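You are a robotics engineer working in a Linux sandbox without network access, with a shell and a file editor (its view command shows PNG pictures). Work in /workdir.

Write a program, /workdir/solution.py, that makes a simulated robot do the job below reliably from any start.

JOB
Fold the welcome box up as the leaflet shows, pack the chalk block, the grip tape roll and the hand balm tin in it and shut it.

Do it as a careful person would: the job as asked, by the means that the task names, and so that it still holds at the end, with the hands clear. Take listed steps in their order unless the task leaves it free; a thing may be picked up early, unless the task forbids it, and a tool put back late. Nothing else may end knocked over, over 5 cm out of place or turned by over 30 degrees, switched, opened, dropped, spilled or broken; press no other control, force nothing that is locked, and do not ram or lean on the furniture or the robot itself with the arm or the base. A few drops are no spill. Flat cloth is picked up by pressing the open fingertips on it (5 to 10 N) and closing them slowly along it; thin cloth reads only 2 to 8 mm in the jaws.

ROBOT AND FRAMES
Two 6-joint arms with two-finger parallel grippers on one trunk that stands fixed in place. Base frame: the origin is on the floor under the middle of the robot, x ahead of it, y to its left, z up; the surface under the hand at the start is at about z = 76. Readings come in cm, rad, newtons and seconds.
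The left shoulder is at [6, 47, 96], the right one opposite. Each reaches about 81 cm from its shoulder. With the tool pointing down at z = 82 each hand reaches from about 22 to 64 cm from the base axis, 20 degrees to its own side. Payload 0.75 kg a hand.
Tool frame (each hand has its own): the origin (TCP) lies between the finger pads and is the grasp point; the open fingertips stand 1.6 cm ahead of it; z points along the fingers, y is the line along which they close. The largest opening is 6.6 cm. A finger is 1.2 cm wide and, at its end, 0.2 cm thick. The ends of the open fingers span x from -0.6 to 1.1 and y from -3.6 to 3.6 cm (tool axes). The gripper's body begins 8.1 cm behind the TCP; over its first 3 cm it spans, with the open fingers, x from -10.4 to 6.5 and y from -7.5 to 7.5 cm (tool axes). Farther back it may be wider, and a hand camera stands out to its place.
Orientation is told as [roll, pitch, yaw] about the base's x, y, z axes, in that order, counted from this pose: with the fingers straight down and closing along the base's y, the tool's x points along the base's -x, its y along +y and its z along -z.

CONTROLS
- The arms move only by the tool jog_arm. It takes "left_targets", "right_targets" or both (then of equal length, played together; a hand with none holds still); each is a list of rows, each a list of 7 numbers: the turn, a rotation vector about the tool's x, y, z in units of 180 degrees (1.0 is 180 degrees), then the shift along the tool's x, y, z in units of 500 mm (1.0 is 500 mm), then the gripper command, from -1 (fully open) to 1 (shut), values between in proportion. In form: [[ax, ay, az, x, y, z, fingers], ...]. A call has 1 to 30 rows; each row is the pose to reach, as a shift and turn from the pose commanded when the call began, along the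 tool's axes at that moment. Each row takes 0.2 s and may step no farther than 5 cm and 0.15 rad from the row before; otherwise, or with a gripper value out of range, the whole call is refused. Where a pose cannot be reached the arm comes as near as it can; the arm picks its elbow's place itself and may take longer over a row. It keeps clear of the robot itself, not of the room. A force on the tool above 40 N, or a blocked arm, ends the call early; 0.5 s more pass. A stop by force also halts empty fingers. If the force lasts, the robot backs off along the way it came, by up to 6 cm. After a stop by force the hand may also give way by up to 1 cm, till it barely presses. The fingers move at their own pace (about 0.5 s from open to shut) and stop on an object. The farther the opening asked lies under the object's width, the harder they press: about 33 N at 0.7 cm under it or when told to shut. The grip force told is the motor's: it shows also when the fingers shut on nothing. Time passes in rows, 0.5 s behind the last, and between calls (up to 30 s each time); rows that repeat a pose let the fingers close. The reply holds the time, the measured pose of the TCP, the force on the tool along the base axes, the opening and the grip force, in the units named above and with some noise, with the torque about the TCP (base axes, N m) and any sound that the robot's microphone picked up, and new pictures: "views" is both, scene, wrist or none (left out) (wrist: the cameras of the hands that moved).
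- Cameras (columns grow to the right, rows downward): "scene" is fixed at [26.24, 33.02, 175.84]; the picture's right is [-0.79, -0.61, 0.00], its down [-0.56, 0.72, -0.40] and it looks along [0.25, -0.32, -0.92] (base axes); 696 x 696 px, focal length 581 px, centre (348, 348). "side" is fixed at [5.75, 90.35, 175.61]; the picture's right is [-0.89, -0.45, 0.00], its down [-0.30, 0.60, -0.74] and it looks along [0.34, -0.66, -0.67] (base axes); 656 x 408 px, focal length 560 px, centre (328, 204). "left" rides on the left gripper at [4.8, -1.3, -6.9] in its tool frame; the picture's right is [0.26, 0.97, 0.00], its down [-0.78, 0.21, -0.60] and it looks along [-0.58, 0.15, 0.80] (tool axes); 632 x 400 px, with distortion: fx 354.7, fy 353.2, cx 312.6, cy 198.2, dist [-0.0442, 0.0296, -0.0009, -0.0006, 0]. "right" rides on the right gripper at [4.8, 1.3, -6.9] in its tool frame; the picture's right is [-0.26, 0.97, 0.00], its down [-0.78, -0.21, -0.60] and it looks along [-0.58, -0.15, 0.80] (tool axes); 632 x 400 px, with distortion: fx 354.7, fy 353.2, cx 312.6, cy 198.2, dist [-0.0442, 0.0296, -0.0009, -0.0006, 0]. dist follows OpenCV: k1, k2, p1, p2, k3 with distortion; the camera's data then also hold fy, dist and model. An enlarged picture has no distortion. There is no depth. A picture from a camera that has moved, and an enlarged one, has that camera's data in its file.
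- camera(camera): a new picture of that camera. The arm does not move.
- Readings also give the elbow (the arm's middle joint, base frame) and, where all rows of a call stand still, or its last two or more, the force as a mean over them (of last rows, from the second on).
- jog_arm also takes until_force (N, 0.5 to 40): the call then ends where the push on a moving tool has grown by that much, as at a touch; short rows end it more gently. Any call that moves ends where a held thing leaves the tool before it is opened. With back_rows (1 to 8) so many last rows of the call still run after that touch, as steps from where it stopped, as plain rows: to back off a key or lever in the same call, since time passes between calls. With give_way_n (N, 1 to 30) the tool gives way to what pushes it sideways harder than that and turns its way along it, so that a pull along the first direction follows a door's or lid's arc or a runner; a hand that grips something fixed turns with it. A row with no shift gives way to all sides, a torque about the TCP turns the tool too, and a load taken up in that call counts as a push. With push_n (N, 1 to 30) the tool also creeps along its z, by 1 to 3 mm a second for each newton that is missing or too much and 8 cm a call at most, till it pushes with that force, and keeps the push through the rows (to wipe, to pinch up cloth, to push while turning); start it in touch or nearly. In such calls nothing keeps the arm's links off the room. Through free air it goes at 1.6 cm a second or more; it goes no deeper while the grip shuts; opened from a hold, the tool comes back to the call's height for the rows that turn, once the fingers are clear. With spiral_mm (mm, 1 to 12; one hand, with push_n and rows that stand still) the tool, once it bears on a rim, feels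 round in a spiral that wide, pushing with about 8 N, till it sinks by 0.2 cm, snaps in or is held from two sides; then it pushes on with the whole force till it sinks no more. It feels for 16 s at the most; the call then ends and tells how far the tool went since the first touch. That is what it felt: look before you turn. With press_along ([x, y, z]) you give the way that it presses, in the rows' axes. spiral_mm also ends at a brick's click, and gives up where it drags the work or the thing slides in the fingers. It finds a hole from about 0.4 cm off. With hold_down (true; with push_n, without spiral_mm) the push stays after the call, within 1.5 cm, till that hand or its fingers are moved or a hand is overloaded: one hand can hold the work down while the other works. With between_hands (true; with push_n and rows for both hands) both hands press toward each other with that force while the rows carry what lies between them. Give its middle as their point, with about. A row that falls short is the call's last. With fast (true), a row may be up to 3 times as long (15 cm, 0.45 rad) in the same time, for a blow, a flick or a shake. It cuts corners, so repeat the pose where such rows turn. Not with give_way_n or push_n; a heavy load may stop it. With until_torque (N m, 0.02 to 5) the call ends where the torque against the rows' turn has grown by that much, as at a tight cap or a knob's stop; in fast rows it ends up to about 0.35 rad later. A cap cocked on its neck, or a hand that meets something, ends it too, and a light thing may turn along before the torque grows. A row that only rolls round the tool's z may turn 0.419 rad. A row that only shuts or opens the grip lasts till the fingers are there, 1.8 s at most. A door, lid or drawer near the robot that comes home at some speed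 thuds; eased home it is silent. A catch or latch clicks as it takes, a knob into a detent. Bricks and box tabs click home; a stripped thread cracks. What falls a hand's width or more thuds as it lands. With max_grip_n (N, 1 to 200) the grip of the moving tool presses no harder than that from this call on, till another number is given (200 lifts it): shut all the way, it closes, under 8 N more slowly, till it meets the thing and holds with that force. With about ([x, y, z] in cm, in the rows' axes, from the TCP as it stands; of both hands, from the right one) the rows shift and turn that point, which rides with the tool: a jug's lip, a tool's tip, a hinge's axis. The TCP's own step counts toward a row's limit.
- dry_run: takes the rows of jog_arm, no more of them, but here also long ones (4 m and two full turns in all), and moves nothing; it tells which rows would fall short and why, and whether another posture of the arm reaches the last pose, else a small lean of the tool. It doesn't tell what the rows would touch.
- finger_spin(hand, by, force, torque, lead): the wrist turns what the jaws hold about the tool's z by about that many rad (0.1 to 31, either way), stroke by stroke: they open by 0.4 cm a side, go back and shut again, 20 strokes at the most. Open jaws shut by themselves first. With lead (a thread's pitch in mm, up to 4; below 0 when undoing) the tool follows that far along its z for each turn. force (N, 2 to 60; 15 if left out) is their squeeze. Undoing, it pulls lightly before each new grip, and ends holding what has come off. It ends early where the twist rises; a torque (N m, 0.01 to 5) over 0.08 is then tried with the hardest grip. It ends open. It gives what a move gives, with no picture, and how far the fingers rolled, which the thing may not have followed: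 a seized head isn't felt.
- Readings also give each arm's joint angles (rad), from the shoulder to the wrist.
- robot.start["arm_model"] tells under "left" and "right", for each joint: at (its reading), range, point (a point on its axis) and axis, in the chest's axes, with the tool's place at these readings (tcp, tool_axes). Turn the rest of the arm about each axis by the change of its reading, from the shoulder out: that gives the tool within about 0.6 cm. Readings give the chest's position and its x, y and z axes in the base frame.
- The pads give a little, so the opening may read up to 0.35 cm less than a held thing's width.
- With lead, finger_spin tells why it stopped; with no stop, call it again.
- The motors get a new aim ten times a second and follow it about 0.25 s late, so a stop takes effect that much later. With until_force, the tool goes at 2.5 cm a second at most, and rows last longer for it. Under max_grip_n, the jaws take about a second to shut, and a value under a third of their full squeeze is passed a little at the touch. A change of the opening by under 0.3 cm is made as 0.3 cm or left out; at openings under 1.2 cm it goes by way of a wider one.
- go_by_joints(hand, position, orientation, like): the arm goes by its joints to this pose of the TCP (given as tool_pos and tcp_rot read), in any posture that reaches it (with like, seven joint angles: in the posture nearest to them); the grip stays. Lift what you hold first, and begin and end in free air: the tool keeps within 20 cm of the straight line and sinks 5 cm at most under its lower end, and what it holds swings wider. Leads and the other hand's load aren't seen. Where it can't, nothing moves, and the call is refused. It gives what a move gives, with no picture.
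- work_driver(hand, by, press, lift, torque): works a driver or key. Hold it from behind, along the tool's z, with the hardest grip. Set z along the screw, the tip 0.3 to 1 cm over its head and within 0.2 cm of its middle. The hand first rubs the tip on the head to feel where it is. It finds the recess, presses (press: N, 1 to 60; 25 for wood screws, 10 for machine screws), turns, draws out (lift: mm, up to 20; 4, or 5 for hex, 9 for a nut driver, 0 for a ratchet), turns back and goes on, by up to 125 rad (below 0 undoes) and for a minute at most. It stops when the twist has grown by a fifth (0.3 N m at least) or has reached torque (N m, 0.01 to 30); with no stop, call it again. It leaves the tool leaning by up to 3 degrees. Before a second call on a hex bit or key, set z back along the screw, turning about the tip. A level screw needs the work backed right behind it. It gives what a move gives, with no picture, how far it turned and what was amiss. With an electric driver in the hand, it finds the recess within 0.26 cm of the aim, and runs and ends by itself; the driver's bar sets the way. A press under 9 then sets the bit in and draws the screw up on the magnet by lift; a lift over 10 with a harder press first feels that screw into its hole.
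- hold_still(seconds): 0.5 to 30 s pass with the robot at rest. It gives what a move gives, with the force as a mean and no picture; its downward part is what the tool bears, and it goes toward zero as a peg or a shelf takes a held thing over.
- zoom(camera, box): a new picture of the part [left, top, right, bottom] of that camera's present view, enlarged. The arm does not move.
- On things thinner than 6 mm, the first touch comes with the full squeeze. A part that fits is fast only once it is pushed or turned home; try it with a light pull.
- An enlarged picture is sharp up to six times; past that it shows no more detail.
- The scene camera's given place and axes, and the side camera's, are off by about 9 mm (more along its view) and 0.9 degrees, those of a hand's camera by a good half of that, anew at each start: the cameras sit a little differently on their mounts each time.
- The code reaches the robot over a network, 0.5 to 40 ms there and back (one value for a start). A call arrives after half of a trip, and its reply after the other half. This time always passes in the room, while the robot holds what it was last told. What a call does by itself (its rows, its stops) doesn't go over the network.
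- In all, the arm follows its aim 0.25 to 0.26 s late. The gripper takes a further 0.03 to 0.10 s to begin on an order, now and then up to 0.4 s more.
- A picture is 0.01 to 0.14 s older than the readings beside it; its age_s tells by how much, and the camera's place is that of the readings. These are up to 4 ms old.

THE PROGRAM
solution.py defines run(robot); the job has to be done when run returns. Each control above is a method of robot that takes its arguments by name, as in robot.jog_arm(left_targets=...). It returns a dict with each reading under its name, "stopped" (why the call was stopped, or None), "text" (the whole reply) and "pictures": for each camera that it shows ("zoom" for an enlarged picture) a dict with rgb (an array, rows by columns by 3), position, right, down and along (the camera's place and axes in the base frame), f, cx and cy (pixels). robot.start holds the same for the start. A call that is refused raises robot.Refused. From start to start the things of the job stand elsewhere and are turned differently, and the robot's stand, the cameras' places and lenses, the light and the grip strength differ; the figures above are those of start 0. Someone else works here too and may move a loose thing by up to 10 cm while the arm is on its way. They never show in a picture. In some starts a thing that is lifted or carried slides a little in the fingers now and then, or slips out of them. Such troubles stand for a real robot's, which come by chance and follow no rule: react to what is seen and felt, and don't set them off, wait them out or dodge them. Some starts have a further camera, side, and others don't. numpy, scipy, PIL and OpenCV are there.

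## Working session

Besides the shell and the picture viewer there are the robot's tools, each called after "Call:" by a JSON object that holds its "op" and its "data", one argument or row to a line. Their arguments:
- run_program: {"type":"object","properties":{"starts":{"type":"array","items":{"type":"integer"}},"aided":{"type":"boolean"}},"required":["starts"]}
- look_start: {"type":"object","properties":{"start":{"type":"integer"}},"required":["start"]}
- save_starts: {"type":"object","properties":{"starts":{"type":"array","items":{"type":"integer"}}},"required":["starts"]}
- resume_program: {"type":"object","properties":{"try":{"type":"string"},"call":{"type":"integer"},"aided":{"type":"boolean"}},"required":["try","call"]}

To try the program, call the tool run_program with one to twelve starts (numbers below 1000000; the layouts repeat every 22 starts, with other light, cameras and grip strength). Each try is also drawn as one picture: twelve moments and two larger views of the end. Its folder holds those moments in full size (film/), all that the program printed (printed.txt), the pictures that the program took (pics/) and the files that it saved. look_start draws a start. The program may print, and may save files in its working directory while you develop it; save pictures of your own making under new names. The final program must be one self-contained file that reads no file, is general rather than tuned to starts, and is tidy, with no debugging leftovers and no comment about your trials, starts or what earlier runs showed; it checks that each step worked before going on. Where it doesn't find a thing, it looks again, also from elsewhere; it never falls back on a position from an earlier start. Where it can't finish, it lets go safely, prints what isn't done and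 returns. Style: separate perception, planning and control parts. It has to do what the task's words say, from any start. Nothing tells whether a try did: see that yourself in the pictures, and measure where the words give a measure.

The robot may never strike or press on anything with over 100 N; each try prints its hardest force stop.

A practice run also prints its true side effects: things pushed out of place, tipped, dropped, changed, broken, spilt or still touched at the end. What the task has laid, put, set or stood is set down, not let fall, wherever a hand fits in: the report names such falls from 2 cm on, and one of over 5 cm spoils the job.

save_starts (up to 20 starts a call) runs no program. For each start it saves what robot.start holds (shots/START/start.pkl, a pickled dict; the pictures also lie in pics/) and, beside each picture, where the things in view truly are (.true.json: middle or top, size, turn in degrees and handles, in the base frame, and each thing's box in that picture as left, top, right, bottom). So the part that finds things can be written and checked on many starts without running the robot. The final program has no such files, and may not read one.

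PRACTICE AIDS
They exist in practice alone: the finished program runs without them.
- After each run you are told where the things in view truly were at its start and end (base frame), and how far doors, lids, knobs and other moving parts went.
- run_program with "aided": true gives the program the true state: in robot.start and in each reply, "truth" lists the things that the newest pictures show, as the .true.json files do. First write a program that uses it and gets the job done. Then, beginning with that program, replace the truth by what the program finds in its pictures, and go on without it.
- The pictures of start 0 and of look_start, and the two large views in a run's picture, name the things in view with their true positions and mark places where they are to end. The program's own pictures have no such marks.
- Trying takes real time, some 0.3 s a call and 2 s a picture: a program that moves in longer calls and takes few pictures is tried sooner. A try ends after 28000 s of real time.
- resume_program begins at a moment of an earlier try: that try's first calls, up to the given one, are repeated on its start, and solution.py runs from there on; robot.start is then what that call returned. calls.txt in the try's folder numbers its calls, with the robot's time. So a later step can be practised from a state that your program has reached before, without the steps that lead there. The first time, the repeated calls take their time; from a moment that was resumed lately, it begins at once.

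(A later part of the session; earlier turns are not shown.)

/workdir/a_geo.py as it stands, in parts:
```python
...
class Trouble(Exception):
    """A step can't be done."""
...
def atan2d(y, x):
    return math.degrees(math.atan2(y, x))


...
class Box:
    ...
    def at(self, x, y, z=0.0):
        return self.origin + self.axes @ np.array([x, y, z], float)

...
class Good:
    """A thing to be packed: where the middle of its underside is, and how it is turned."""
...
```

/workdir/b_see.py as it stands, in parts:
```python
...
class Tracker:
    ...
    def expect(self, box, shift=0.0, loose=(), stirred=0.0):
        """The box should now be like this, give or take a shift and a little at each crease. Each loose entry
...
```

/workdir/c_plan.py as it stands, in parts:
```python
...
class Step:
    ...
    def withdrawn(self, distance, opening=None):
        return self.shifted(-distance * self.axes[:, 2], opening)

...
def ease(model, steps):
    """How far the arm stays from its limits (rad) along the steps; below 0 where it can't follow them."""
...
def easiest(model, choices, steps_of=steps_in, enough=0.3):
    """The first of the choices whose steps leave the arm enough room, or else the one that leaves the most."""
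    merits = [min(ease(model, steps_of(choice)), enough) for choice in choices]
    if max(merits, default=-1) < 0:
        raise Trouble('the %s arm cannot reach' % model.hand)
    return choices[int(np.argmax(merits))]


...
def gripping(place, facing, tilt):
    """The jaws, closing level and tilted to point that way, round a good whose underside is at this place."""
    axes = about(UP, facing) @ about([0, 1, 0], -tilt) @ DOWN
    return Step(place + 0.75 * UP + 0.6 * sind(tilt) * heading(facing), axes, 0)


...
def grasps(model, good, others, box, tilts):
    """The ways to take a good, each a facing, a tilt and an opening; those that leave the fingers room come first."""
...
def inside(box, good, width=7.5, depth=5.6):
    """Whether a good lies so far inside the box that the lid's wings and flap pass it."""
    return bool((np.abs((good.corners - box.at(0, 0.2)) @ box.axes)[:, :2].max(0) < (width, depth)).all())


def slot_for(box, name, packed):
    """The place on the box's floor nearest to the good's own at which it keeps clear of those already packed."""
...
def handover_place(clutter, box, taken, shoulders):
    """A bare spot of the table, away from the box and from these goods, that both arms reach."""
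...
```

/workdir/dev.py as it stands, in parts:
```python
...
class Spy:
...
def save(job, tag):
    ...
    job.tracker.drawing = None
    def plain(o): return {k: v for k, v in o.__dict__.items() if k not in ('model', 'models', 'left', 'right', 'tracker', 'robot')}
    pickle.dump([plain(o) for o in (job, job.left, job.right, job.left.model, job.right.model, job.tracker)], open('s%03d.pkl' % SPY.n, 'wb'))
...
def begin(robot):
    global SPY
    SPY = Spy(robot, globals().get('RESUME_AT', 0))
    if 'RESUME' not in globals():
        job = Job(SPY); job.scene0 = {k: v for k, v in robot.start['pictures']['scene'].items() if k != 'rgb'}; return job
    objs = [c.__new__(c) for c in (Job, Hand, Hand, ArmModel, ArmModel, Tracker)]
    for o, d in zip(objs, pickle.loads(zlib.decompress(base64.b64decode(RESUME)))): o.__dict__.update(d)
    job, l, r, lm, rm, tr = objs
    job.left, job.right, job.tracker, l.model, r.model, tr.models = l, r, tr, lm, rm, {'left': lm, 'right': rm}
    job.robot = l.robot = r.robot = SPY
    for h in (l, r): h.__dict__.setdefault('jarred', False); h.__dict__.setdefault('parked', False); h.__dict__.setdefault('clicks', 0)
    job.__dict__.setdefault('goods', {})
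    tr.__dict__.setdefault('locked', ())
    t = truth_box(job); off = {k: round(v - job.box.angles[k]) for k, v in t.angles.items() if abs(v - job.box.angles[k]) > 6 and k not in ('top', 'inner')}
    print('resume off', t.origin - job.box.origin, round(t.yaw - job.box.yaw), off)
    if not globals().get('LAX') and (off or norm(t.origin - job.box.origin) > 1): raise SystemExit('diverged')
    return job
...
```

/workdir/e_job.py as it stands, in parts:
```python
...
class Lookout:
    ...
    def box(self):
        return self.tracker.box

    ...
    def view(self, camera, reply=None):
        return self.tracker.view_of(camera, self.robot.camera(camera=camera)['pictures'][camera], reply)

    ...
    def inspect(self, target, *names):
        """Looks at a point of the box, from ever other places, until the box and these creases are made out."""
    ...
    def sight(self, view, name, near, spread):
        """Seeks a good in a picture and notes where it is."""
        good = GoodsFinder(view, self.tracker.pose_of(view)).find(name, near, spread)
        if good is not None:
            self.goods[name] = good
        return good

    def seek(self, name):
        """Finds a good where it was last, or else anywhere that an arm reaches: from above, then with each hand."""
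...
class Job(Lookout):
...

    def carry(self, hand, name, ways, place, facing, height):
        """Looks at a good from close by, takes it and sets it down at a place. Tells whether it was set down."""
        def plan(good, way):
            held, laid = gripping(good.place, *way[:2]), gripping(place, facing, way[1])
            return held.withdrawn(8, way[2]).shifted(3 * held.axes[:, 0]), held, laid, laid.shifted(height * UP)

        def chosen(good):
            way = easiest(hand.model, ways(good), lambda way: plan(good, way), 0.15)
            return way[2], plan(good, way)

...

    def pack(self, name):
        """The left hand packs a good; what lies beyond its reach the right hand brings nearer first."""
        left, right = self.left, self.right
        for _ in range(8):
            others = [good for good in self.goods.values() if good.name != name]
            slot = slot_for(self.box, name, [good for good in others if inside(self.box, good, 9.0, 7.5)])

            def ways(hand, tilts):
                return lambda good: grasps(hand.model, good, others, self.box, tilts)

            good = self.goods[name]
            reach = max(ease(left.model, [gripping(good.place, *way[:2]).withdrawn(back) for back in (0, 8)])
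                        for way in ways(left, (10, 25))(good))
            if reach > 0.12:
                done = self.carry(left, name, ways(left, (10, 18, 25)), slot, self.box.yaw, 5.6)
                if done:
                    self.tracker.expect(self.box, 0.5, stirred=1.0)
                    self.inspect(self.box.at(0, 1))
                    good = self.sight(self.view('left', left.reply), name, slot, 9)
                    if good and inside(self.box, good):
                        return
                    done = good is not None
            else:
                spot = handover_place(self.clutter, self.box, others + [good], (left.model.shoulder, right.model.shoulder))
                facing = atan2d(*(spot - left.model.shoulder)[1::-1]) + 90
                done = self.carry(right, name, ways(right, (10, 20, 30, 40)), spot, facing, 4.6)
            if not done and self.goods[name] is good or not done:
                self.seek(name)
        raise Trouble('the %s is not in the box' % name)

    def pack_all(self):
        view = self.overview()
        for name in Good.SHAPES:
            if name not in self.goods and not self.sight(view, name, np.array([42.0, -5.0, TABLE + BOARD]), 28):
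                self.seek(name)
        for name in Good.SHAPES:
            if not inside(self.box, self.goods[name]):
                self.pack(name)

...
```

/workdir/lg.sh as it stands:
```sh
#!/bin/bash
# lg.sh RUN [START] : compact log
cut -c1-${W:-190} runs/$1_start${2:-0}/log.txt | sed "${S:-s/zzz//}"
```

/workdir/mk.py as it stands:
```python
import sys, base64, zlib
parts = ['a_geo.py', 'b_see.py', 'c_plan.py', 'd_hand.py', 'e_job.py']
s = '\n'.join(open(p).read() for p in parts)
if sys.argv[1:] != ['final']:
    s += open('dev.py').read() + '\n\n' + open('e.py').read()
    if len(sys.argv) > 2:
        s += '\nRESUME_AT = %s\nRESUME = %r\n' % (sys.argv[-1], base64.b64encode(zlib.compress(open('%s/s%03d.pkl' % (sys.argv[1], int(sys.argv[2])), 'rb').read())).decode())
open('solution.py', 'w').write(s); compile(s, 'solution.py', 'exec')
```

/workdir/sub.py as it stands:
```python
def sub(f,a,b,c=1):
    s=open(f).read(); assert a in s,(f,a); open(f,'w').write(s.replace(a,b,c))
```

```bash
cd /workdir && cat b_see.py
```

```text
# ----------------------------------------------------------------------------------------------
# Perception
# ----------------------------------------------------------------------------------------------

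BLUE = 0.16


def sample(image, pixels, outside=0):
    return cv2.remap(image, pixels[..., 0].astype('f4'), pixels[..., 1].astype('f4'), cv2.INTER_LINEAR,
                     borderMode=cv2.BORDER_CONSTANT, borderValue=outside)


def fill(mask, corners):
    cv2.fillPoly(mask, [np.round(np.asarray(corners) * 16).astype(np.int32)], 1, shift=4)
    return mask


class View:
    """A picture freed of distortion, with its blueness: blue less red, as it is and as a share of the two."""

    def __init__(self, picture):
        self.focal = np.array([picture['f'], picture.get('fy', picture['f'])])
        self.centre = np.array([picture['cx'], picture['cy']])
        self.given = picture_pose(picture)
        lens = np.vstack([np.c_[np.diag(self.focal), self.centre], [0, 0, 1]]), picture.get('dist', np.zeros(5))
        self.rgb = cv2.undistort(picture['rgb'], *lens)
        self.hidden = (cv2.undistort(np.full(self.rgb.shape[:2], 255, np.uint8), *lens) < 250).astype(np.uint8)
        smooth = cv2.GaussianBlur(self.rgb.astype('f4'), (0, 0), 0.7)
        self.excess = smooth[..., 2] - smooth[..., 0]
        self.blue = self.excess / (smooth[..., 2] + smooth[..., 0] + 12)
        rows, columns = np.indices(self.hidden.shape)
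        self.rays = np.dstack([(np.dstack([columns, rows]) - self.centre) / self.focal, np.ones(rows.shape)])

    def project(self, pose, points):
        local = (points - pose[0]) @ pose[1]
        return local[..., :2] / np.maximum(local[..., 2:], 0.1) * self.focal + self.centre

    def hide_fingers(self, pose, tool, opening):
        mask = np.zeros_like(self.hidden)
        corners = [(-0.35, 0, 1.65), (0.9, 0, 1.65), (-0.35, 0.25, 1.65), (0.9, 0.25, 1.65),
                   (-1.6, 0, -5.8), (2.2, 0, -5.8), (-1.6, 3.2, -5.8), (2.2, 3.2, -5.8)]
        for side in (-1, 1):
            points = np.array([(x, side * (opening / 2 + y), z) for x, y, z in corners]) @ tool[1].T + tool[0]
            fill(mask, cv2.convexHull(self.project(pose, points).astype('f4')))
        self.hidden |= cv2.dilate(mask, np.ones((9, 9), np.uint8))


def borders(name):
    """A panel's borders: the two ends, the way out of the panel, and whether the card is cut there."""
    outline = np.array(PANELS[name][3], float)
    creases = [PANELS[flap][1:3] for flap in FLAPS if name in (flap, PANELS[flap][0])]
    for a, b in zip(outline, np.roll(outline, -1, 0)):
        middle, way = (a + b) / 2, unit([b[1] - a[1], a[0] - b[0]])
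        way = -way if within(outline, middle[None] + 0.02 * way)[0] else way
        yield a, b, way, not any(abs(way @ out) > 0.99 and abs((middle - at) @ out) < 0.1 for at, out in creases)


def facets(name):
    """A panel's surfaces: corners, normal, and whether it is printed blue."""
    outline = PANELS[name][3]
    faces = [([(x, y, z) for x, y in outline], (0, 0, up), True) for z, up in ((0, -1), (CARD, 1))]
    faces += [([(*a, 0), (*b, 0), (*b, CARD), (*a, CARD)], (*way, 0), not cut) for a, b, way, cut in borders(name)]
    return [(np.array(corners, float), np.array(normal, float), printed) for corners, normal, printed in faces]


def border_points(name, step=0.4):
    """Rows of x, y, the way out of the panel, and whether the card is cut there."""
    rows = []
    for a, b, way, cut in borders(name):
        count = int((norm(b - a) - 0.4) / step) + 1 if norm(b - a) > 0.6 else 0
        rows += [(*((a + b) / 2 + unit(b - a) * step * (i - (count - 1) / 2)), *way, cut) for i in range(count)]
    return np.array(rows)


FACETS = {name: facets(name) for name in PANELS}
BORDER_POINTS = {name: border_points(name) for name in PANELS}


def in_front(corners, nearest=1.0):
    """The part of a polygon, given in a camera's frame, that lies before the camera."""
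    kept = []
    for a, b in zip(corners, np.roll(corners, -1, 0)):
        if a[2] >= nearest:
            kept.append(a)
        if (a[2] >= nearest) != (b[2] >= nearest):
            kept.append(a + (b - a) * (nearest - a[2]) / (b[2] - a[2]))
    return np.array(kept)


def paint(view, pose, box, names, canvas=None):
    """Draws panels over a canvas that holds, for each pixel, one over its depth and whether it is blue."""
    nearness, blue = [layer.copy() for layer in canvas] if canvas else np.zeros((2, *view.hidden.shape), 'f4')
    size = np.array(view.hidden.shape[::-1])
    for name in names:
        axes, shift = box.placing(name)
        axes, shift = pose[1].T @ axes, (shift - pose[0]) @ pose[1]
        for corners, normal, printed in FACETS[name]:
            corners, normal = corners @ axes.T + shift, axes @ normal
            offset = corners[0] @ normal
            corners = in_front(corners) if corners[:, 2].min() < 1 else corners
            if offset > -1e-3 or len(corners) < 3:
                continue
            pixels = corners[:, :2] / corners[:, 2:] * view.focal + view.centre
            low, high = np.clip([pixels.min(0), pixels.max(0) + 2], 0, size).astype(int)
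            if (high > low).all():
                part = slice(low[1], high[1]), slice(low[0], high[0])
                near = np.clip(view.rays[part] @ normal / offset, 1 / corners[:, 2].max(), 1 / corners[:, 2].min())
                drawn = (fill(np.zeros(near.shape, np.uint8), pixels - low) > 0) & (near > nearness[part])
                nearness[part][drawn], blue[part][drawn] = near[drawn], printed
    return nearness, blue


class Outline:
    """The points of the box's borders at which a camera should see blue end."""

    def __init__(self, view, pose, box, names):
        owners, flat, ways, senses = [], [], [], []
        for name in names:
            points, way, cut = np.split(BORDER_POINTS[name], [2, 4], 1)
            axes, shift = box.placing(name)
            eye = (pose[0] - shift) @ axes
            cut, end_shows, near = cut[:, 0] > 0, ((eye[:2] - points) * way).sum(1) > 0, CARD * (eye[2] > CARD / 2)
            for chosen, level, sense in ((cut | ~end_shows, near, 1), (~cut & end_shows, CARD - near, 1),
                                         (cut & end_shows, CARD - near, -1)):
                owners += [name] * chosen.sum()
                senses += [sense * (1 if near else -1)] * chosen.sum()
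                flat.append(np.c_[points[chosen], np.full(chosen.sum(), level)])
                ways.append(np.c_[way[chosen], np.zeros(chosen.sum())])
        self.names, self.flat = np.array(owners), np.vstack(flat)
        self.alongs = np.cross(np.vstack(ways), UP) * np.array(senses)[:, None]
        points, pixels, normals = self.drawn(view, pose, box)
        nearness, blue = paint(view, pose, box, PANELS)
        track = pixels[:, None] + np.array([-3.5, -1.8, 1.6, 2.4])[:, None] * normals[:, None]
        blue, depth = sample(blue, track), (points - pose[0]) @ pose[1][:, 2]
        keep = ((blue[:, :2] > 0.6).all(1) & (blue[:, 2:] < 0.4).all(1) & (depth > 3)
                & (sample(nearness, pixels[:, None])[:, 0] * (depth - 0.6) < 1))
        self.names, self.flat, self.alongs = self.names[keep], self.flat[keep], self.alongs[keep]

    def drawn(self, view, pose, box):
        """The points, their pixels and the ways in the picture in which the blue ends."""
        points, alongs = np.zeros_like(self.flat), np.zeros_like(self.flat)
        for name in set(self.names):
            mine, (axes, shift) = self.names == name, box.placing(name)
            points[mine], alongs[mine] = self.flat[mine] @ axes.T + shift, self.alongs[mine] @ axes.T
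        pixels = view.project(pose, points)
        along = view.project(pose, points + 0.02 * alongs) - pixels
        return points, pixels, np.c_[along[:, 1], -along[:, 0]] / (np.linalg.norm(along, axis=1, keepdims=True) + 1e-9)


def blue_ends(view, pixels, normals, radii):
    """How far along its normal from each pixel the blue ends, and whether it does within the radius."""
    steps = np.arange(-math.ceil(radii.max()) - 3, math.ceil(radii.max()) + 3.1, 0.5)
    track = pixels[:, None] + steps[None, :, None] * normals[:, None]
    excess, share, blocked = sample(view.excess, track), sample(view.blue, track), sample(view.hidden, track, 1) > 0
    fall, places = excess[:, 4:-8] - excess[:, 8:-4], steps[6:-6]
    likely = ((share[:, :-12] > BLUE) & (share[:, 10:-2] < 0.08) & ~blocked[:, :-12] & ~blocked[:, 12:]
              & (np.abs(places) <= radii[:, None]) & (fall > 3))
    strength = fall / np.maximum(excess[:, :-12] - excess[:, 10:-2], 6)
    score = likely * np.minimum(strength, 1) * np.exp(-(places / radii[:, None]) ** 2)
    rows, best = np.arange(len(pixels))[:, None], score.argmax(1)[:, None]
    near = np.clip(best + np.arange(-5, 6), 0, len(places) - 1)
    weights = np.maximum(fall[rows, near] - 0.5 * fall[rows, near].max(1, keepdims=True), 0) + 1e-6
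    return (places[near] * weights).sum(1) / weights.sum(1), score.max(1) > 0


def likeliest_bend(view, pose, box, choices):
    """Of several settings of the same creases, the one whose drawing is most like the picture."""
    moving = carried_by(choices[0])
    evidence = np.clip((view.blue - 0.08) / 0.1, -1, 1) * (1 - view.hidden)
    rest = paint(view, pose, box, [name for name in PANELS if name not in moving])
    return max(choices, key=lambda angles: (paint(view, pose, box.bent(angles), moving, rest)[1] * evidence).sum())


class TableMap:
    """A picture laid onto the table top as a grid."""

    CELL, CORNER, SHAPE = 0.5, np.array([10.0, -45.0]), (170, 250)
    PLACES = np.stack(np.indices(SHAPE), -1) * CELL + CORNER

    def __init__(self, view, pose, height=TABLE):
        self.eye = pose[0]
        pixels = view.project(pose, np.dstack([self.PLACES, np.full(self.SHAPE, height)]))
        self.rgb, self.seen = sample(view.rgb, pixels).astype('f4'), sample(view.hidden, pixels, 1) == 0
        self.blue = sample(view.blue, pixels) * self.seen

    @classmethod
    def stamp(cls, box, eye=None):
        """The cells round a box's origin that it covers, from above or as seen from an eye."""
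        shape = np.zeros((131, 131), np.uint8)
        for name, (_, _, _, outline) in PANELS.items():
            corners = np.array([box.on(name, x, y) for x, y in outline])
            if eye is not None:
                corners = eye + (corners - eye) * (eye[2] - TABLE) / np.maximum(eye[2] - corners[:, 2:], 2)
            fill(shape, ((corners - box.origin)[:, :2] / cls.CELL + 65)[:, ::-1])
        return shape

    def clutter(self, box):
        """From 0 to 1, how unlike the table round the box each cell looks."""
        tint = cv2.GaussianBlur(np.log(self.rgb + 8), (0, 0), 1)
        tint = np.dstack([tint[..., 0] - tint[..., 1], tint[..., 2] - tint[..., 1], 0.08 * tint[..., 1]])
        away = np.linalg.norm(self.PLACES - box.origin[:2], axis=2)
        card = cv2.dilate(((self.blue > BLUE) & (away < 33)).astype(np.uint8), np.ones((7, 7), np.uint8)) > 0
        unlike = np.linalg.norm(tint - np.median(tint[self.seen & ~card & (away < 22)], 0), axis=2)
        return np.where(self.seen, np.clip(unlike / 0.04 - 1, 0, 1) * ~card, 0.2).astype('f4')

    def find(self, box, turns, spread=np.inf):
        """The box, turned by one of these angles and shifted by about so much, that best explains the blue."""
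        evidence = (self.blue > BLUE).astype('f4') - (self.blue < -0.06)
        strayed = 10 * (np.linalg.norm(self.PLACES - box.origin[:2], axis=2) / spread) ** 2
        best = -np.inf, box
        for yaw in box.yaw + np.asarray(turns):
            shape = self.stamp(box.moved(*box.origin[:2], yaw), self.eye)
            rim = cv2.dilate(shape, np.ones((7, 7), np.uint8)) - shape
            score = cv2.filter2D(evidence, -1, shape.astype('f4') - rim, borderType=cv2.BORDER_CONSTANT) - strayed
            cell = np.unravel_index(score.argmax(), score.shape)
            if score[cell] > best[0]:
                best = score[cell], box.moved(*self.PLACES[cell], yaw)
        return best[1]


def ramp(values, low, high):
    return np.clip((values - low) / (high - low), 0, 1).astype('f4')


def ring(inner, outer):
    """Weights that take the mean of the table's cells between two radii."""
    away = np.hypot(*(np.indices((25, 25)) - 12)) * TableMap.CELL
    cells = ((away >= inner) & (away <= outer)).astype('f4')
    return cells / cells.sum()


class GoodsFinder:
    """Finds the goods in a picture by their colours, which it measures against the wood of the table."""

    def __init__(self, view, pose):
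        self.view, self.pose = view, pose
        self.cells = view.project(pose, np.dstack([TableMap.PLACES, np.full(TableMap.SHAPE, TABLE + 3)]))
        logs = np.log(cv2.GaussianBlur(view.rgb.astype('f4'), (0, 0), 0.8) + 6)
        tint = np.dstack([logs[..., 0] - logs[..., 1], logs[..., 1] - logs[..., 2], logs[..., 1]])
        table = sample(tint, self.cells)[np.linalg.norm(TableMap.PLACES - (42, 0), axis=2) < 28]
        wood = table[(table[:, 0] > 0.02) & (table[:, 0] < 0.3) & (table[:, 1] > 0.12) & (table[:, 2] > 4.4)]
        usual = np.percentile(wood, 30, axis=0) if len(wood) > 30 else (0.11, 0.23, 5.0)
        red, yellow, light = np.moveaxis(tint - usual, 2, 0)
        self.shown = 1 - view.hidden.astype('f4')
        crimson = ramp(red - 0.8 * yellow, 0.15, 0.3) * ramp(red, 0.08, 0.16) * self.shown
        unblue = ramp(view.blue, BLUE + 0.02, BLUE - 0.06) * self.shown
        grey = ramp(yellow, -0.05, -0.12) * unblue * (1 - crimson)
        black = ramp(light, -0.5, -0.8) * unblue * (1 - crimson)
        self.marks = {CHALK: grey * (1 - black) / 0.6, ROLL: black / 0.8, TIN: crimson / 0.7}
        self.bodies = {CHALK: grey, ROLL: black * ramp(yellow, 0.15, 0.0), TIN: np.maximum(crimson, 0.6 * grey * (1 - black))}

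    def spot(self, name, near, spread):
        """Where the good's colours stand out most from what is round them, or None."""
        marks = sample(self.marks[name], self.cells)
        score = np.minimum(cv2.filter2D(marks, -1, ring(0, 2.1)), 1.1) - 2 * cv2.filter2D(marks, -1, ring(4.2, 5.7))
        score -= 0.3 * (np.linalg.norm(TableMap.PLACES - near[:2], axis=2) / spread) ** 4
        cell = np.unravel_index(score.argmax(), score.shape)
        return TableMap.PLACES[cell] if score[cell] > 0.35 else None

    def silhouette(self, good, grown=0.0):
        middle = good.corners.mean(0)
        corners = good.corners + grown / 2.3 * (good.corners - middle) * (1, 1, 0)
        return cv2.convexHull(self.view.project(self.pose, corners).astype('f4'))[:, 0]

    def under(self, hull, image):
        """The sum of an image's values under a silhouette."""
        low, high = np.clip([hull.min(0), hull.max(0) + 2], 0, image.shape[::-1]).astype(int)
        part = image[low[1]:high[1], low[0]:high[0]]
        return part[fill(np.zeros(part.shape, np.uint8), hull - low) > 0].sum() if part.size else 0.0

    def fitted(self, good, evidence):
        """How much evidence the good's silhouette covers once it is shifted and turned for the most, and that good."""
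        best = self.under(self.silhouette(good), evidence)
        ways = [(x, y, 0) for x in (-1, 0, 1) for y in (-1, 0, 1) if x or y] + [(0, 0, 20), (0, 0, -20)] * (good.name == CHALK)
        for step in (0.5, 0.5, 0.5, 0.25, 0.25, 0.12, 0.12, 0.06):
            for x, y, yaw in step * np.array(ways):
                other = Good(good.name, *good.place + (x, y, 0), good.yaw + yaw)
                merit = self.under(self.silhouette(other), evidence)
                if merit > best:
                    best, good = merit, other
        return best, good

    def find(self, name, near, spread):
        """The good, sought within about the spread of a place and standing at its level, or None."""
        spot = self.spot(name, near, spread)
        if spot is None:
            return None
        sight, body = np.append(spot, TABLE + 3) - self.pose[0], self.bodies[name]
        middle = self.pose[0] + sight * (near[2] + 1.8 - self.pose[0][2]) / sight[2]
        fits = [self.fitted(Good(name, *middle[:2], near[2], yaw), 2 * body - self.shown)
                for yaw in ((0, 45, 90, 135) if name == CHALK else (0,))]
        good = max(fits, key=lambda fit: fit[0])[1]
        hull, wider = self.silhouette(good), self.silhouette(good, 1.2)
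        size, rim = cv2.contourArea(hull), cv2.contourArea(wider) - cv2.contourArea(hull)
        plain = (self.under(hull, self.shown) > 0.75 * size and self.under(hull, body) > 0.45 * size
                 and self.under(wider, body) - self.under(hull, body) < 0.3 * rim)
        return good if plain else None


class Tracker:
    """One estimate, with its covariance, of the cameras' and the arms' errors and of the box."""

    PARTS = {'left': slice(0, 18), 'right': slice(18, 36), 'scene': slice(36, 42)}
    POSE, ANGLES, SIZE = slice(42, 45), slice(45, 45 + len(FLAPS)), 45 + len(FLAPS)

    def __init__(self, models, box):
        self.models = models
        joints, mount = [0.03, 0.02, 0.02, 0.06, 0.04, 0.04], [0.45] * 3 + [0.007] * 3
        spread = (joints + [0.01, 0.01, 0.3, 0.005, 0.005, 1e-4] + mount + joints + [0.5, 0.5, 0.3, 0.005, 0.005, 0.01]
                  + mount + [0.9] * 3 + [0.015] * 3 + [2.0, 2.0, 4.0] + [0.05] * len(FLAPS))
        self.state, self.cover = self.holding(np.zeros(self.SIZE), box), np.diag(np.square(spread))
        self.support, self.strayed, self.loose, self.locked = {}, 0.0, [], ()

    @property
    def box(self):
        return self.box_of(self.state)

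    def box_of(self, state):
        return Box(*state[self.POSE], dict(zip(FLAPS, state[self.ANGLES])))

    def holding(self, state, box):
        return np.r_[state[:self.POSE.start], box.origin[:2], box.yaw, [box.angles[name] for name in FLAPS]]

    def doubt(self, name):
        i = self.ANGLES.start + FLAPS.index(name)
        return math.sqrt(self.cover[i, i])

    def expect(self, box, shift=0.0, loose=(), stirred=0.0):
        """The box should now be like this, give or take a shift and a little at each crease. Each loose entry
        names creases that bend together, and the least and the most that they may stand at."""
        self.state, self.strayed = self.holding(self.state, box), math.hypot(self.strayed, shift)
        self.loose += [entry for entry in loose if entry not in self.loose]
        unknown = [name for names, _, _ in loose for name in names]
        more = [10 if name in unknown else 0 if name in self.locked else stirred if box.angles[name] > 3 else stirred / 5
                for name in FLAPS]
        self.cover += np.diag(np.square([0.0] * self.POSE.start + [shift, shift, 3 * shift] + more))

    def lock(self, angles):
        """These creases are held fast from now on."""
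        self.state, self.locked = self.holding(self.state, self.box.bent(angles)), tuple(angles)
        for name in angles:
            i = self.ANGLES.start + FLAPS.index(name)
            self.cover[i], self.cover[:, i], self.cover[i, i] = 0, 0, 0.5 ** 2

    def view_of(self, camera, picture, reply=None):
        """A picture, ready for use, with the joints at which a hand's camera took it."""
        view = View(picture)
        view.camera, view.joints = camera, None
        if camera in self.models:
            view.joints = self.models[camera].picture_joints(picture, reply)
            view.hide_fingers(self.pose_of(view), self.models[camera].tool(view.joints), reply[camera + '_grip_width'])
        return view

    def pose_of(self, view, state=None):
        """Where the camera truly stood; a longer state ends with a wobble of this one picture."""
        state = self.state if state is None else state
        error = state[self.PARTS[view.camera]]
        if view.joints is None:
            place, axes = view.given[0] + error[:3], turn(error[3:]) @ view.given[1]
        else:
            place, axes = self.models[view.camera].camera(view.joints, error)
        wobble = state[self.SIZE:] if len(state) > self.SIZE else np.zeros(6)
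        return place + wobble[:3], turn(wobble[3:]) @ axes

    def slopes(self, view, state, names, points, normals):
        """How far each point moves along its normal in the picture for a change of each part of the state."""
        box, pose = self.box_of(state), self.pose_of(view, state)
        local = (points - pose[0]) @ pose[1]
        depth = np.maximum(local[:, 2:], 0.1)
        pull = np.c_[normals, -(normals * local[:, :2]).sum(1, keepdims=True) / depth] * view.focal[0] / depth
        pull = pull @ pose[1].T
        by_camera = -np.c_[pull, np.cross(points - pose[0], pull)]
        slopes = np.zeros((len(points), self.SIZE + 6))
        slopes[:, self.SIZE:] = by_camera
        for i in range(self.PARTS[view.camera].start, self.PARTS[view.camera].stop):
            place, axes = self.pose_of(view, state + 1e-4 * (np.arange(len(state)) == i))
            small = axes @ pose[1].T
            slopes[:, i] = by_camera @ np.r_[place - pose[0], small[2, 1], small[0, 2], small[1, 0]] / 1e-4
        slopes[:, self.POSE] = np.c_[pull[:, :2], np.radians(np.cross(points - box.origin, pull)[:, 2])]
        for i, flap in enumerate(FLAPS, self.ANGLES.start):
            carried = np.isin(names, carried_by([flap]))
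            pivot, axis, _ = box.crease(flap)
            slopes[carried, i] = np.radians(np.cross(points[carried] - pivot, pull[carried]) @ axis)
        return slopes

    def fit(self, view, guess, names, radii):
        """Draws the estimate, from a guess, onto these panels' borders, seeking them within ever fewer pixels."""
        prior, state = np.r_[guess[:self.SIZE], np.zeros(6)], np.r_[guess, np.zeros(6)][:self.SIZE + 6]
        prior[:self.POSE.start] = self.state[:self.POSE.start]
        cover = np.diag(np.r_[np.zeros(self.SIZE), [0.03 ** 2] * 3, [0.0015 ** 2] * 3])
        cover[:self.SIZE, :self.SIZE] = self.cover
        known = np.linalg.inv(cover)
        for i, widest in enumerate(radii):
            pose, box = self.pose_of(view, state), self.box_of(state)
            if i % 2 == 0:
                outline = Outline(view, pose, box, names)
            if not len(outline.names):
                return state, self.cover, {}
            points, pixels, normals = outline.drawn(view, pose, box)
            slopes = self.slopes(view, state, outline.names, points, normals)
            radius = np.minimum(3 + 3 * np.sqrt(((slopes @ cover) * slopes).sum(1)), widest)
            offsets, found = blue_ends(view, pixels, normals, radius)
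            scale, change = np.maximum(radius / 5, 0.7), np.zeros(len(state))
            for _ in range(5):
                weights = found / (4 * (scale ** 2 + (offsets - slopes @ change) ** 2))
                system = known + slopes.T @ (slopes * weights[:, None])
                change = np.linalg.solve(system, slopes.T @ (weights * offsets) - known @ (state - prior))
            state = state + change
        shown = (sample(view.hidden, np.stack([pixels - 4 * normals, pixels + 4 * normals], 1), 1) == 0).all(1)
        met = shown & found & (np.abs(offsets - slopes @ change) < 1.5)
        self.drawing = pixels, shown, met
        return state, np.linalg.inv(system)[:self.SIZE, :self.SIZE], {
            name: np.array([met[outline.names == name].sum(), shown[outline.names == name].sum()]) for name in PANELS}

    def observe(self, view):
        """Takes a picture in if the estimate can be made to explain it, loose creases included; tells whether."""
        guess, radii = self.state, (45, 32, 22, 14, 9, 6, 4, 3)
        if self.strayed > 0.7:
            turns = np.arange(-1, 1.01, 0.1) * 9 * self.strayed
            guess = self.holding(guess, TableMap(view, self.pose_of(view)).find(self.box, turns, self.strayed))
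        if self.loose:
            moving = carried_by([name for names, _, _ in self.loose for name in names])
            guess, radii = self.fit(view, guess, [name for name in PANELS if name not in moving], radii)[0], radii[4:]
            ranges = [np.arange(least, most + 1, 2.5 * len(self.loose) / len(names)) for names, least, most in self.loose]
            choices = [{name: angle for (names, _, _), angle in zip(self.loose, angles) for name in names}
                       for angles in itertools.product(*ranges)]
            box = self.box_of(guess)
            guess[:self.SIZE] = self.holding(guess, box.bent(likeliest_bend(view, self.pose_of(view, guess), box, choices)))
        state, cover, self.support = self.fit(view, guess, list(PANELS), radii)
        if not self.borne_out(PANELS, 30) or not all(self.borne_out(carried_by(names), 6) for names, _, _ in self.loose):
            return False
        self.state, self.cover, self.strayed, self.loose = state[:self.SIZE], cover, 0.0, []
        for hand, model in self.models.items():
            model.error = self.state[self.PARTS[hand]].copy()
        return True

    def borne_out(self, names, least):
        """Whether the last picture showed these panels' borders where the estimate has them."""
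        met, shown = sum((self.support.get(name, 0) for name in names), np.zeros(2))
        return met >= max(least, 0.55 * shown)
```

Call:
{"op": "resume_program", "data": {
  "try": "runs/060_start0",
  "call": 589,
  "aided": true
}}

```text
start 0: the program ran to its end; ended at 1492 s after 45 calls; force stops 0; side effects: none; picture: runs/064_start0/film.png
truly, at the start (base frame, cm): welcome box middle [43.4, 12.1, 76.1], turned -54.0 degrees; chalk block middle [54.4, -19.2, 78.3], turned 165.0 degrees; welcome box inside top [43.6, 12.2, 76.3], turned -54.0 degrees; grip tape roll middle [45.9, -16.3, 78.1], turned 161.0 degrees; hand balm tin middle [37.3, -13.4, 78.1], turned 161.0 degrees; welcome box left front ear middle [29.4, 15.1, 76.1], turned to -0.0 degrees (shut 90.0, open 0.0); welcome box inner wall middle [31.9, 3.6, 76.1], turned to 0.0 degrees (shut 90.0, open 0.0); welcome box wall top middle [33.9, 5.1, 76.1], turned to 0.0 degrees (shut 90.0, open 0.0); goods board middle [45.9, -16.3, 76.4], turned 161.0 degrees; welcome box front wall middle [35.9, 6.6, 76.1], turned to -0.0 degrees (shut 90.0, open 0.0); welcome box right front ear middle [42.1, -2.3, 76.1], turned to -0.0 degrees (shut 90.0, open 0.0); welcome box left side middle [37.0, 20.8, 76.1], turned to 0.0 degrees (shut 90.0, open 0.0); table box left latch middle [58.7, -32.7, 87.9], turned to 148.0 degrees (shut 0.0, open 150.0); welcome box right side middle [49.8, 3.4, 76.1], turned to -0.0 degrees (shut 90.0, open 0.0); welcome box left back ear middle [44.5, 26.3, 76.1], turned to 0.0 degrees (shut 90.0, open 0.0); welcome box back wall middle [51.0, 17.6, 76.1], turned to -0.0 degrees (shut 90.0, open 0.0)
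truly, at the end (base frame, cm): welcome box middle [41.7, 15.0, 76.1], turned -17.0 degrees; chalk block middle [42.2, 18.3, 77.7], turned -105.0 degrees; welcome box inside top [41.7, 15.2, 76.3], turned -17.0 degrees; grip tape roll middle [45.9, -16.3, 78.1], turned 161.0 degrees; hand balm tin middle [37.3, -13.4, 78.1], turned 161.0 degrees; welcome box lid flap middle [46.0, 28.9, 93.0], turned to 52.4 degrees (shut 90.0, open 0.0); welcome box left lid wing middle [37.4, 28.3, 86.3], turned to 93.8 degrees (shut 90.0, open 0.0); welcome box lid middle [45.5, 27.2, 85.4], turned to 20.9 degrees (shut 90.0, open 0.0); welcome box wall top middle [39.6, 8.5, 80.5], turned to 85.1 degrees (shut 90.0, open 0.0); welcome box right lid wing middle [52.7, 23.5, 86.3], turned to 98.2 degrees (shut 90.0, open 0.0); welcome box left side middle [33.4, 17.6, 78.3], turned to 88.9 degrees (shut 90.0, open 0.0); welcome box left back ear middle [37.8, 23.6, 78.3], turned to 85.2 degrees (shut 90.0, open 0.0); welcome box left front ear middle [33.9, 10.3, 78.4], turned to 89.5 degrees (shut 90.0, open 0.0); welcome box inner wall middle [39.7, 8.9, 78.4], turned to 93.9 degrees (shut 90.0, open 0.0); welcome box front wall middle [39.5, 8.2, 78.3], turned to 89.3 degrees (shut 90.0, open 0.0); welcome box back wall middle [44.3, 23.3, 77.7], turned to 45.9 degrees (shut 90.0, open 0.0)
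truly, parts that move: welcome box left front ear turns from 90 (shut) to 0 (open) degrees: -0 at the start, -0 to 89.5 on the way, 89.5 at the end; welcome box inner wall turns from 90 (shut) to 0 (open) degrees: 0 at the start, 0 to 93.9 on the way, 93.9 at the end; welcome box wall top turns from 90 (shut) to 0 (open) degrees: 0 at the start, 0 to 85.1 on the way, 85.1 at the end; welcome box front wall turns from 90 (shut) to 0 (open) degrees: -0 at the start, -0 to 89.3 on the way, 89.3 at the end; welcome box right front ear turns from 90 (shut) to 0 (open) degrees: -0 at the start, -0 to -0 on the way, -0 at the end; welcome box left side turns from 90 (shut) to 0 (open) degrees: 0 at the start, 0 to 88.9 on the way, 88.9 at the end; table box left latch turns from 0 (shut) to 150 (open) degrees: 148 at the start, 148 to 148 on the way, 148 at the end; welcome box right side turns from 90 (shut) to 0 (open) degrees: -0 at the start, -0 to 88.9 on the way, 88.9 at the end
```

```bash
cd /workdir && W=260 S='s/[rl][fb]e=[0-9?]* *//g;s/\(front\|[lr][sw]\)=[0-9?]* *//g' ./lg.sh 064; ls runs/064_start0
```

```text
resume off [0.09 0.07 0.  ] 1 {}
596 sight scene chalk [ 55.28 -19.97  76.9 ] 154 box [ 22.82 -29.37] | true [54.4, -19.2, 78.3] 165.0 
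596 sight scene grip  [ 46.5 -16.4  76.9] 0 box [ 13.38 -28.62] | true [45.9, -16.3, 78.1] 161.0 
596 sight scene hand  [ 38.16 -13.89  76.9 ] 0 box [  4.66 -28.76] | true [37.3, -13.4, 78.1] 161.0 
599 sight right chalk [ 55.12 -19.38  76.9 ] -15 box [ 22.49 -28.85] | true [54.4, -19.2, 78.3] 165.0 
   600 r lag [ 0.06 -0.12  0.03] F [-16.9, -10.5, 3.2] w 6.52 gf 0.0
   601 r lag [ 0.21 -0.04  0.03] F [-13.9, -9.0, 2.3] w 3.92 gf 13.0
602 note taken [41.7, 15.0, 76.1] -17.0 0 top=85 inner=94 
   604 r lag [-0.05 -0.    0.08] F [0.8, 0.7, 10.1] w 3.92 gf 12.6
605 note laid [41.7, 15.0, 76.1] -17.0 0 top=85 inner=94 back=46 
   606 r lag [-0.01 -0.02  0.07] F [2.4, 4.5, 0.1] w 4.93 gf 0.1
   607 r lag [0.08 0.17 0.34] F [4.1, 6.5, -6.0] w 4.93 gf 0.0
   608 r lag [-0.07  0.01  0.06] F [-1.1, -4.4, -7.5] w 4.93 gf 0.1
613 sight left chalk [32.79 -0.24 76.  ] 31 box [ -4.58 -17.37] | true [32.0, 0.0, 77.4] -149.0 
   614 l lag [-0.    0.01  0.07] F [-7.3, 12.2, 4.4] w 6.59 gf 0.1
   615 l lag [ 0.2  -0.12  0.08] F [-1.4, 3.3, 2.8] w 0.0 gf 20.5
   616 l lag [ 0.18 -0.17  0.34] F [0.5, -1.3, -6.4] w 6.59 gf 0.1
   617 l lag [-0.05  0.01 -0.1 ] F [7.4, -11.5, -6.0] w 6.59 gf 0.1
620 sight scene chalk [30.1   4.13 76.  ] 29 box [ -8.47 -14.02] | true [29.4, 4.3, 77.4] -149.0 
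623 sight left chalk [30.01  4.11 76.  ] 28 box [ -8.55 -14.06] | true [29.4, 4.3, 77.4] -149.0 
   624 l lag [-0.11 -0.14  0.13] F [-5.9, 10.9, 4.4] w 6.59 gf 0.1
   625 l lag [-0.02 -0.34  0.07] F [0.0, 1.3, 4.7] w 4.97 gf 12.6
626 note taken [41.7, 15.0, 76.1] -17.0 0 top=85 inner=94 back=46 
   628 l lag [0.02 0.15 0.07] F [-0.5, -0.6, 14.0] w 4.97 gf 12.9
629 note laid [41.7, 15.0, 76.1] -17.0 0 back=46 inner=94 top=85 lid=21 
   630 l lag [-0.18  0.29 -0.42] F [0.9, -1.8, 4.7] w 5.94 gf 0.2
   631 l lag [-0.04  0.07 -0.22] F [-3.8, 2.1, 1.0] w 5.94 gf 0.2
   632 l lag [ 0.01 -0.11  0.07] F [2.7, -1.2, -7.6] w 5.94 gf 0.0
634 t1492 see left ok [139 149] [ 42.4  14.9 -17.6] top=88 inner=92 back=45 lid=22 flap=53 | true [41.7, 15.0] -17.0  flap=52 lid=21 top=85 inner=94 back=46
  try: trial(job)
         ~~~~~^^^^^
  File "solution.py", line 1855, in trial
    job.pack_all(); save(job, 'packed')
    ~~~~~~~~~~~~^^
  File "solution.py", line 1677, in pack_all
    self.pack(name)
    ~~~~~~~~~^^^^^^
  File "solution.py", line 1657, in pack
    self.inspect(self.box.at(0, 1))
    ~~~~~~~~~~~~^^^^^^^^^^^^^^^^^^^
  File "solution.py", line 1830, in inspect
    _inspect(self, *a, **k); save(self, None)
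                             ~~~~^^^^^^^^^^^^
  File "solution.py", line 1781, in save
    pickle.dump([plain(o) for o in (job, job.left, job.right, job.left.model, job.right.model, job.tracker)], open('s%03d.pkl' % SPY.n, 'wb'))
    ~~~~~~~~~~~^^^^^^^^^^^^^^^^^^^^^^^^^^^^^^^^^^^^^^^^^^^^^^^^^^^^^^^^^^^^^^^^^^^^^^^^^^^^^^^^^^^^^^^^^^^^^^^^^^^^^^^^^^^^^^^^^^^^^^^^^^^^^^^
_pickle.PicklingError: Can't pickle <class '<run_path>.Good'>: import of module '<run_path>' failed

calls.txt
film
film.png
g596c.jpg
g596g.jpg
g596h.jpg
g599c.jpg
g613c.jpg
g620c.jpg
g623c.jpg
k602.jpg
k605.jpg
k626.jpg
k629.jpg
k634.jpg
log.pkl
log.txt
o634.pkl
pics
printed.txt
s634.pkl
solution.py
```

```bash
cd /workdir && python3 - <<'E'
from sub import sub
s=open('e_job.py').read()
a=s.index("    def pack(self, name):"); b=s.index("    def pack_all(self):")
s=s[:a]+'''    def pack(self, name):
        """The left hand packs a good; what lies beyond its reach the right hand brings nearer first."""
        left, right = self.left, self.right
        for _ in range(8):
            good = self.goods[name]
            others = [other for other in self.goods.values() if other is not good]
            if max(ease(left.model, [gripping(good.place, *way[:2]).withdrawn(back) for back in (0, 8)])
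                   for way in grasps(left.model, good, others, self.box, (10, 25))) < 0.12:
                spot = handover_place(self.clutter, self.box, others + [good], (left.model.shoulder, right.model.shoulder))
                if self.carry(right, name, (10, 20, 30, 40), spot, atan2d(*(spot - left.model.shoulder)[1::-1]) + 90, 4.6):
                    continue
            else:
                slot = slot_for(self.box, name, [other for other in others if inside(self.box, other, 9.0, 7.5)])
                if self.carry(left, name, (10, 18, 25), slot, self.box.yaw, 5.6):
                    self.tracker.expect(self.box, 0.5, stirred=1.0)
                    self.inspect(self.box.at(0, 1))
                    good = self.sight(self.view('left', left.reply), name, slot, 9)
                    if good and inside(self.box, good):
                        return
            self.seek(name)
        raise Trouble('the %s is not in the box' % name)

'''+s[b:]
open('e_job.py','w').write(s)
sub('e_job.py','def carry(self, hand, name, ways, place, facing, height):','def carry(self, hand, name, tilts, place, facing, height):')
sub('e_job.py','''            way = easiest(hand.model, ways(good), lambda way: plan(good, way), 0.15)
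''','''            ways = grasps(hand.model, good, [other for other in self.goods.values() if other is not good], self.box, tilts)
            way = easiest(hand.model, ways, lambda way: plan(good, way), 0.15)
''')
sub('dev.py',"""    def plain(o): return {k: v for k, v in o.__dict__.items() if k not in ('model', 'models', 'left', 'right', 'tracker', 'robot')}""",
"""    def plain(o): return {k: ({n: (*g.place, g.yaw) for n, g in v.items()} if k == 'goods' else v) for k, v in o.__dict__.items() if k not in ('model', 'models', 'left', 'right', 'tracker', 'robot')}""")
sub('dev.py',"""    job.__dict__.setdefault('goods', {})""","""    job.goods = {n: Good(n, *v) for n, v in job.__dict__.get('goods', {}).items()}""")
E
python3 mk.py runs/060_start0 589
```

```text
(no output)
```

Call:
{"op": "resume_program", "data": {
  "try": "runs/060_start0",
  "call": 589,
  "aided": true
}}

```text
start 0: the program ran to its end; ended at 1615 s after 102 calls; force stops 0; side effects: none; picture: runs/065_start0/film.png
truly, at the start (base frame, cm): welcome box middle [43.4, 12.1, 76.1], turned -54.0 degrees; chalk block middle [54.4, -19.2, 78.3], turned 165.0 degrees; welcome box inside top [43.6, 12.2, 76.3], turned -54.0 degrees; grip tape roll middle [45.9, -16.3, 78.1], turned 161.0 degrees; hand balm tin middle [37.3, -13.4, 78.1], turned 161.0 degrees; welcome box left front ear middle [29.4, 15.1, 76.1], turned to -0.0 degrees (shut 90.0, open 0.0); welcome box inner wall middle [31.9, 3.6, 76.1], turned to 0.0 degrees (shut 90.0, open 0.0); welcome box wall top middle [33.9, 5.1, 76.1], turned to 0.0 degrees (shut 90.0, open 0.0); goods board middle [45.9, -16.3, 76.4], turned 161.0 degrees; welcome box front wall middle [35.9, 6.6, 76.1], turned to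 -0.0 degrees (shut 90.0, open 0.0); welcome box right front ear middle [42.1, -2.3, 76.1], turned to -0.0 degrees (shut 90.0, open 0.0); welcome box left side middle [37.0, 20.8, 76.1], turned to 0.0 degrees (shut 90.0, open 0.0); table box left latch middle [58.7, -32.7, 87.9], turned to 148.0 degrees (shut 0.0, open 150.0); welcome box right side middle [49.8, 3.4, 76.1], turned to -0.0 degrees (shut 90.0, open 0.0); welcome box left back ear middle [44.5, 26.3, 76.1], turned to 0.0 degrees (shut 90.0, open 0.0); welcome box back wall middle [51.0, 17.6, 76.1], turned to -0.0 degrees (shut 90.0, open 0.0)
truly, at the end (base frame, cm): welcome box middle [50.3, 10.8, 80.4], turned 63.0 degrees; chalk block middle [42.4, 18.1, 77.8], turned -18.0 degrees; welcome box inside top [50.1, 10.9, 80.4], turned 63.0 degrees; grip tape roll middle [45.9, -16.3, 78.1], turned 161.0 degrees; hand balm tin middle [37.3, -13.4, 78.1], turned 161.0 degrees; welcome box wall top middle [53.0, 9.5, 87.9], turned to 85.2 degrees (shut 90.0, open 0.0); welcome box inner wall middle [53.8, 9.1, 86.0], turned to 93.8 degrees (shut 90.0, open 0.0); welcome box right side middle [53.2, 19.2, 82.1], turned to 88.8 degrees (shut 90.0, open 0.0); welcome box front wall middle [54.3, 8.8, 86.4], turned to 89.3 degrees (shut 90.0, open 0.0); welcome box right back ear middle [47.0, 19.6, 78.0], turned to 85.2 degrees (shut 90.0, open 0.0); welcome box right lid wing middle [38.9, 25.6, 78.3], turned to 98.1 degrees (shut 90.0, open 0.0); welcome box left side middle [45.2, 3.7, 82.1], turned to 88.8 degrees (shut 90.0, open 0.0); welcome box back wall middle [43.3, 14.4, 76.1], turned to 36.3 degrees (shut 90.0, open 0.0); welcome box left back ear middle [41.2, 8.4, 78.0], turned to 83.7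 degrees (shut 90.0, open 0.0); welcome box lid middle [35.5, 18.4, 76.7], turned to 4.4 degrees (shut 90.0, open 0.0); welcome box left lid wing middle [31.6, 11.3, 78.3], turned to 93.8 degrees (shut 90.0, open 0.0)
truly, parts that move: welcome box left front ear turns from 90 (shut) to 0 (open) degrees: -0 at the start, -0 to 89.5 on the way, 89.5 at the end; welcome box inner wall turns from 90 (shut) to 0 (open) degrees: 0 at the start, 0 to 93.9 on the way, 93.8 at the end; welcome box wall top turns from 90 (shut) to 0 (open) degrees: 0 at the start, 0 to 85.2 on the way, 85.2 at the end; welcome box front wall turns from 90 (shut) to 0 (open) degrees: -0 at the start, -0 to 89.3 on the way, 89.3 at the end; welcome box right front ear turns from 90 (shut) to 0 (open) degrees: -0 at the start, -0 to 89.5 on the way, 89.5 at the end; welcome box left side turns from 90 (shut) to 0 (open) degrees: 0 at the start, 0 to 88.9 on the way, 88.8 at the end; table box left latch turns from 0 (shut) to 150 (open) degrees: 148 at the start, 148 to 148 on the way, 148 at the end; welcome box right side turns from 90 (shut) to 0 (open) degrees: -0 at the start, -0 to 88.9 on the way, 88.8 at the end
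```

```bash
cd /workdir && W=200 S='s/[rl][fb]e=[0-9?]* *//g;s/\(front\|[lr][sw]\)=[0-9?]* *//g' ./lg.sh 065 | tail -n +26
```

```text
   630 l lag [0.04 0.21 0.06] F [-3.9, 3.1, -0.5] w 5.94 gf 0.2
   631 l lag [-0.07  0.18 -0.1 ] F [8.5, -7.4, -7.2] w 5.94 gf 0.1
   632 l lag [ 0.   -0.12  0.03] F [0.9, 0.3, -8.2] w 5.94 gf 0.0
634 t1491 see left ok [143 154] [ 42.4  14.9 -17.6] top=88 inner=92 back=45 lid=22 flap=53 | true [41.7, 15.0] -17.0  flap=52 lid=21 
635 sight left chalk [43.01 18.22 76.3 ] 73 box [-0.43  3.31] | true [42.3, 18.3, 77.7] -108.0 
638 sight scene chalk [43.03 18.1  76.3 ] 75 box [-0.37  3.2 ] | true [42.3, 18.3, 77.7] -108.0 
641 sight left chalk [42.63 16.88 76.3 ] 72 box [-0.38  1.91] | true [42.3, 18.3, 77.7] -108.0 
   642 l lag [ 0.07 -0.07  0.15] F [-8.3, 7.5, 5.1] w 6.41 gf 0.0
   643 l lag [ 0.24 -0.06  0.09] F [-4.3, 3.7, 3.3] w 0.0 gf 0.0
   644 l lag [0.19 0.04 0.06] F [-0.2, -0.1, -8.5] w 6.37 gf 0.1
   645 l lag [ 0.1  -0.07  0.02] F [1.8, -1.9, -6.1] w 6.37 gf 0.0
648 sight scene chalk [48.31 11.68 76.3 ] -29 box [ 6.6  -1.33] | true [47.3, 11.9, 77.7] -31.0 
651 sight left chalk [49.06 11.16 76.3 ] 150 box [ 7.48 -1.6 ] | true [47.3, 11.9, 77.7] -31.0 
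   652 l lag [0.43 0.08 2.24] F [3.7, 2.3, 28.1] w 6.52 gf 5.3
   653 l lag [ 0.14 -0.04  0.23] F [4.2, -4.2, -6.6] w 6.37 gf 0.1
   654 l lag [ 0.05 -0.03  0.05] F [0.3, -1.2, -7.3] w 6.37 gf 0.0
657 sight scene chalk [48.72 11.54 76.3 ] -30 box [ 7.03 -1.34] | true [47.7, 11.6, 77.7] -29.0 
660 sight left chalk [48.33 11.33 76.3 ] -28 box [ 6.72 -1.65] | true [47.7, 11.6, 77.7] -29.0 
   661 l lag [0.05 0.05 0.15] F [-11.0, 9.7, 4.0] w 6.37 gf 0.1
   662 l lag [0.29 0.03 0.16] F [-0.6, 0.3, 5.2] w 3.92 gf 12.2
663 note taken [51.9, 9.7, 76.1] 61.0 0 back=35 inner=94 top=85 lid=14 
   665 l lag [-0.07  0.13  0.17] F [-6.9, 4.7, 13.4] w 3.92 gf 12.3
   666 l lag [-0.06  0.12  0.34] F [-8.5, 6.3, 14.2] w 3.92 gf 12.6
   667 l lag [-0.05  0.11  0.49] F [-4.8, 3.4, 16.6] w 3.92 gf 12.6
   668 l lag [-0.01  0.08  0.54] F [-6.3, 4.2, 17.9] w 3.96 gf 13.0
669 note laid [50.3, 10.8, 80.5] 63.0 37 back=37 flap=54 inner=94 top=85
   670 l lag [-0.14  0.21 -0.12] F [-4.9, 4.5, 10.3] w 4.93 gf 0.0
   671 l lag [-0.06  0.1  -0.1 ] F [7.8, -6.9, -8.4] w 4.97 gf 0.1
   672 l lag [-0.02 -0.06 -0.01] F [0.1, 0.4, -8.4] w 4.97 gf 0.1
674 t1576 see left FAIL [ 12 165] [ 42.4  14.9 -17.6] top=88 inner=92 back=45 lid=22 flap=53 | true [50.3, 10.8] 63.0 tilt36 top=85 inner=9
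676 t1581 see left FAIL [ 45 212] [ 42.4  14.9 -17.6] top=88 inner=92 back=45 lid=22 flap=53 | true [50.3, 10.8] 63.0 tilt36 top=85 r
679 t1589 see left FAIL [ 12 153] [ 42.4  14.9 -17.6] top=88 inner=92 back=45 lid=22 flap=53 | true [50.3, 10.8] 63.0 tilt36 top=85 
682 t1593 see scene FAIL [138 301] [ 42.4  14.9 -17.6] top=88 inner=92 back=45 lid=22 flap=53 | true [50.3, 10.8] 63.0 tilt36 
684 t1599 see left FAIL [ 25 265] [ 42.4  14.9 -17.6] top=88 inner=92 back=45 lid=22 flap=53 | true [50.3, 10.8] 63.0 tilt36 top=85 inner=9
686 t1602 see left FAIL [ 18 306] [ 42.4  14.9 -17.6] top=88 inner=92 back=45 lid=22 flap=53 | true [50.3, 10.8] 63.0 tilt36 top=85 r
688 t1607 see left FAIL [ 0 43] [ 42.4  14.9 -17.6] top=88 inner=92 back=45 lid=22 flap=53 | true [50.3, 10.8] 63.0 tilt36 top=85 inn
691 t1615 see left FAIL [  9 169] [ 42.4  14.9 -17.6] top=88 inner=92 back=45 lid=22 flap=53 | true [50.3, 10.8] 63.0 tilt36 top=85 inner=9
Traceback (most recent call last):
  File "solution.py", line 1797, in run
    try: trial(job)
         ~~~~~^^^^^
  File "solution.py", line 1848, in trial
    job.pack_all(); save(job, 'packed')
    ~~~~~~~~~~~~^^
  File "solution.py", line 1670, in pack_all
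    self.pack(name)
    ~~~~~~~~~^^^^^^
  File "solution.py", line 1656, in pack
    self.inspect(self.box.at(0, 1))
    ~~~~~~~~~~~~^^^^^^^^^^^^^^^^^^^
  File "solution.py", line 1823, in inspect
    _inspect(self, *a, **k); save(self, None)
    ~~~~~~~~^^^^^^^^^^^^^^^
  File "solution.py", line 1378, in inspect
    raise Trouble('the box is not made out')
<run_path>.Trouble: the box is not made out
```

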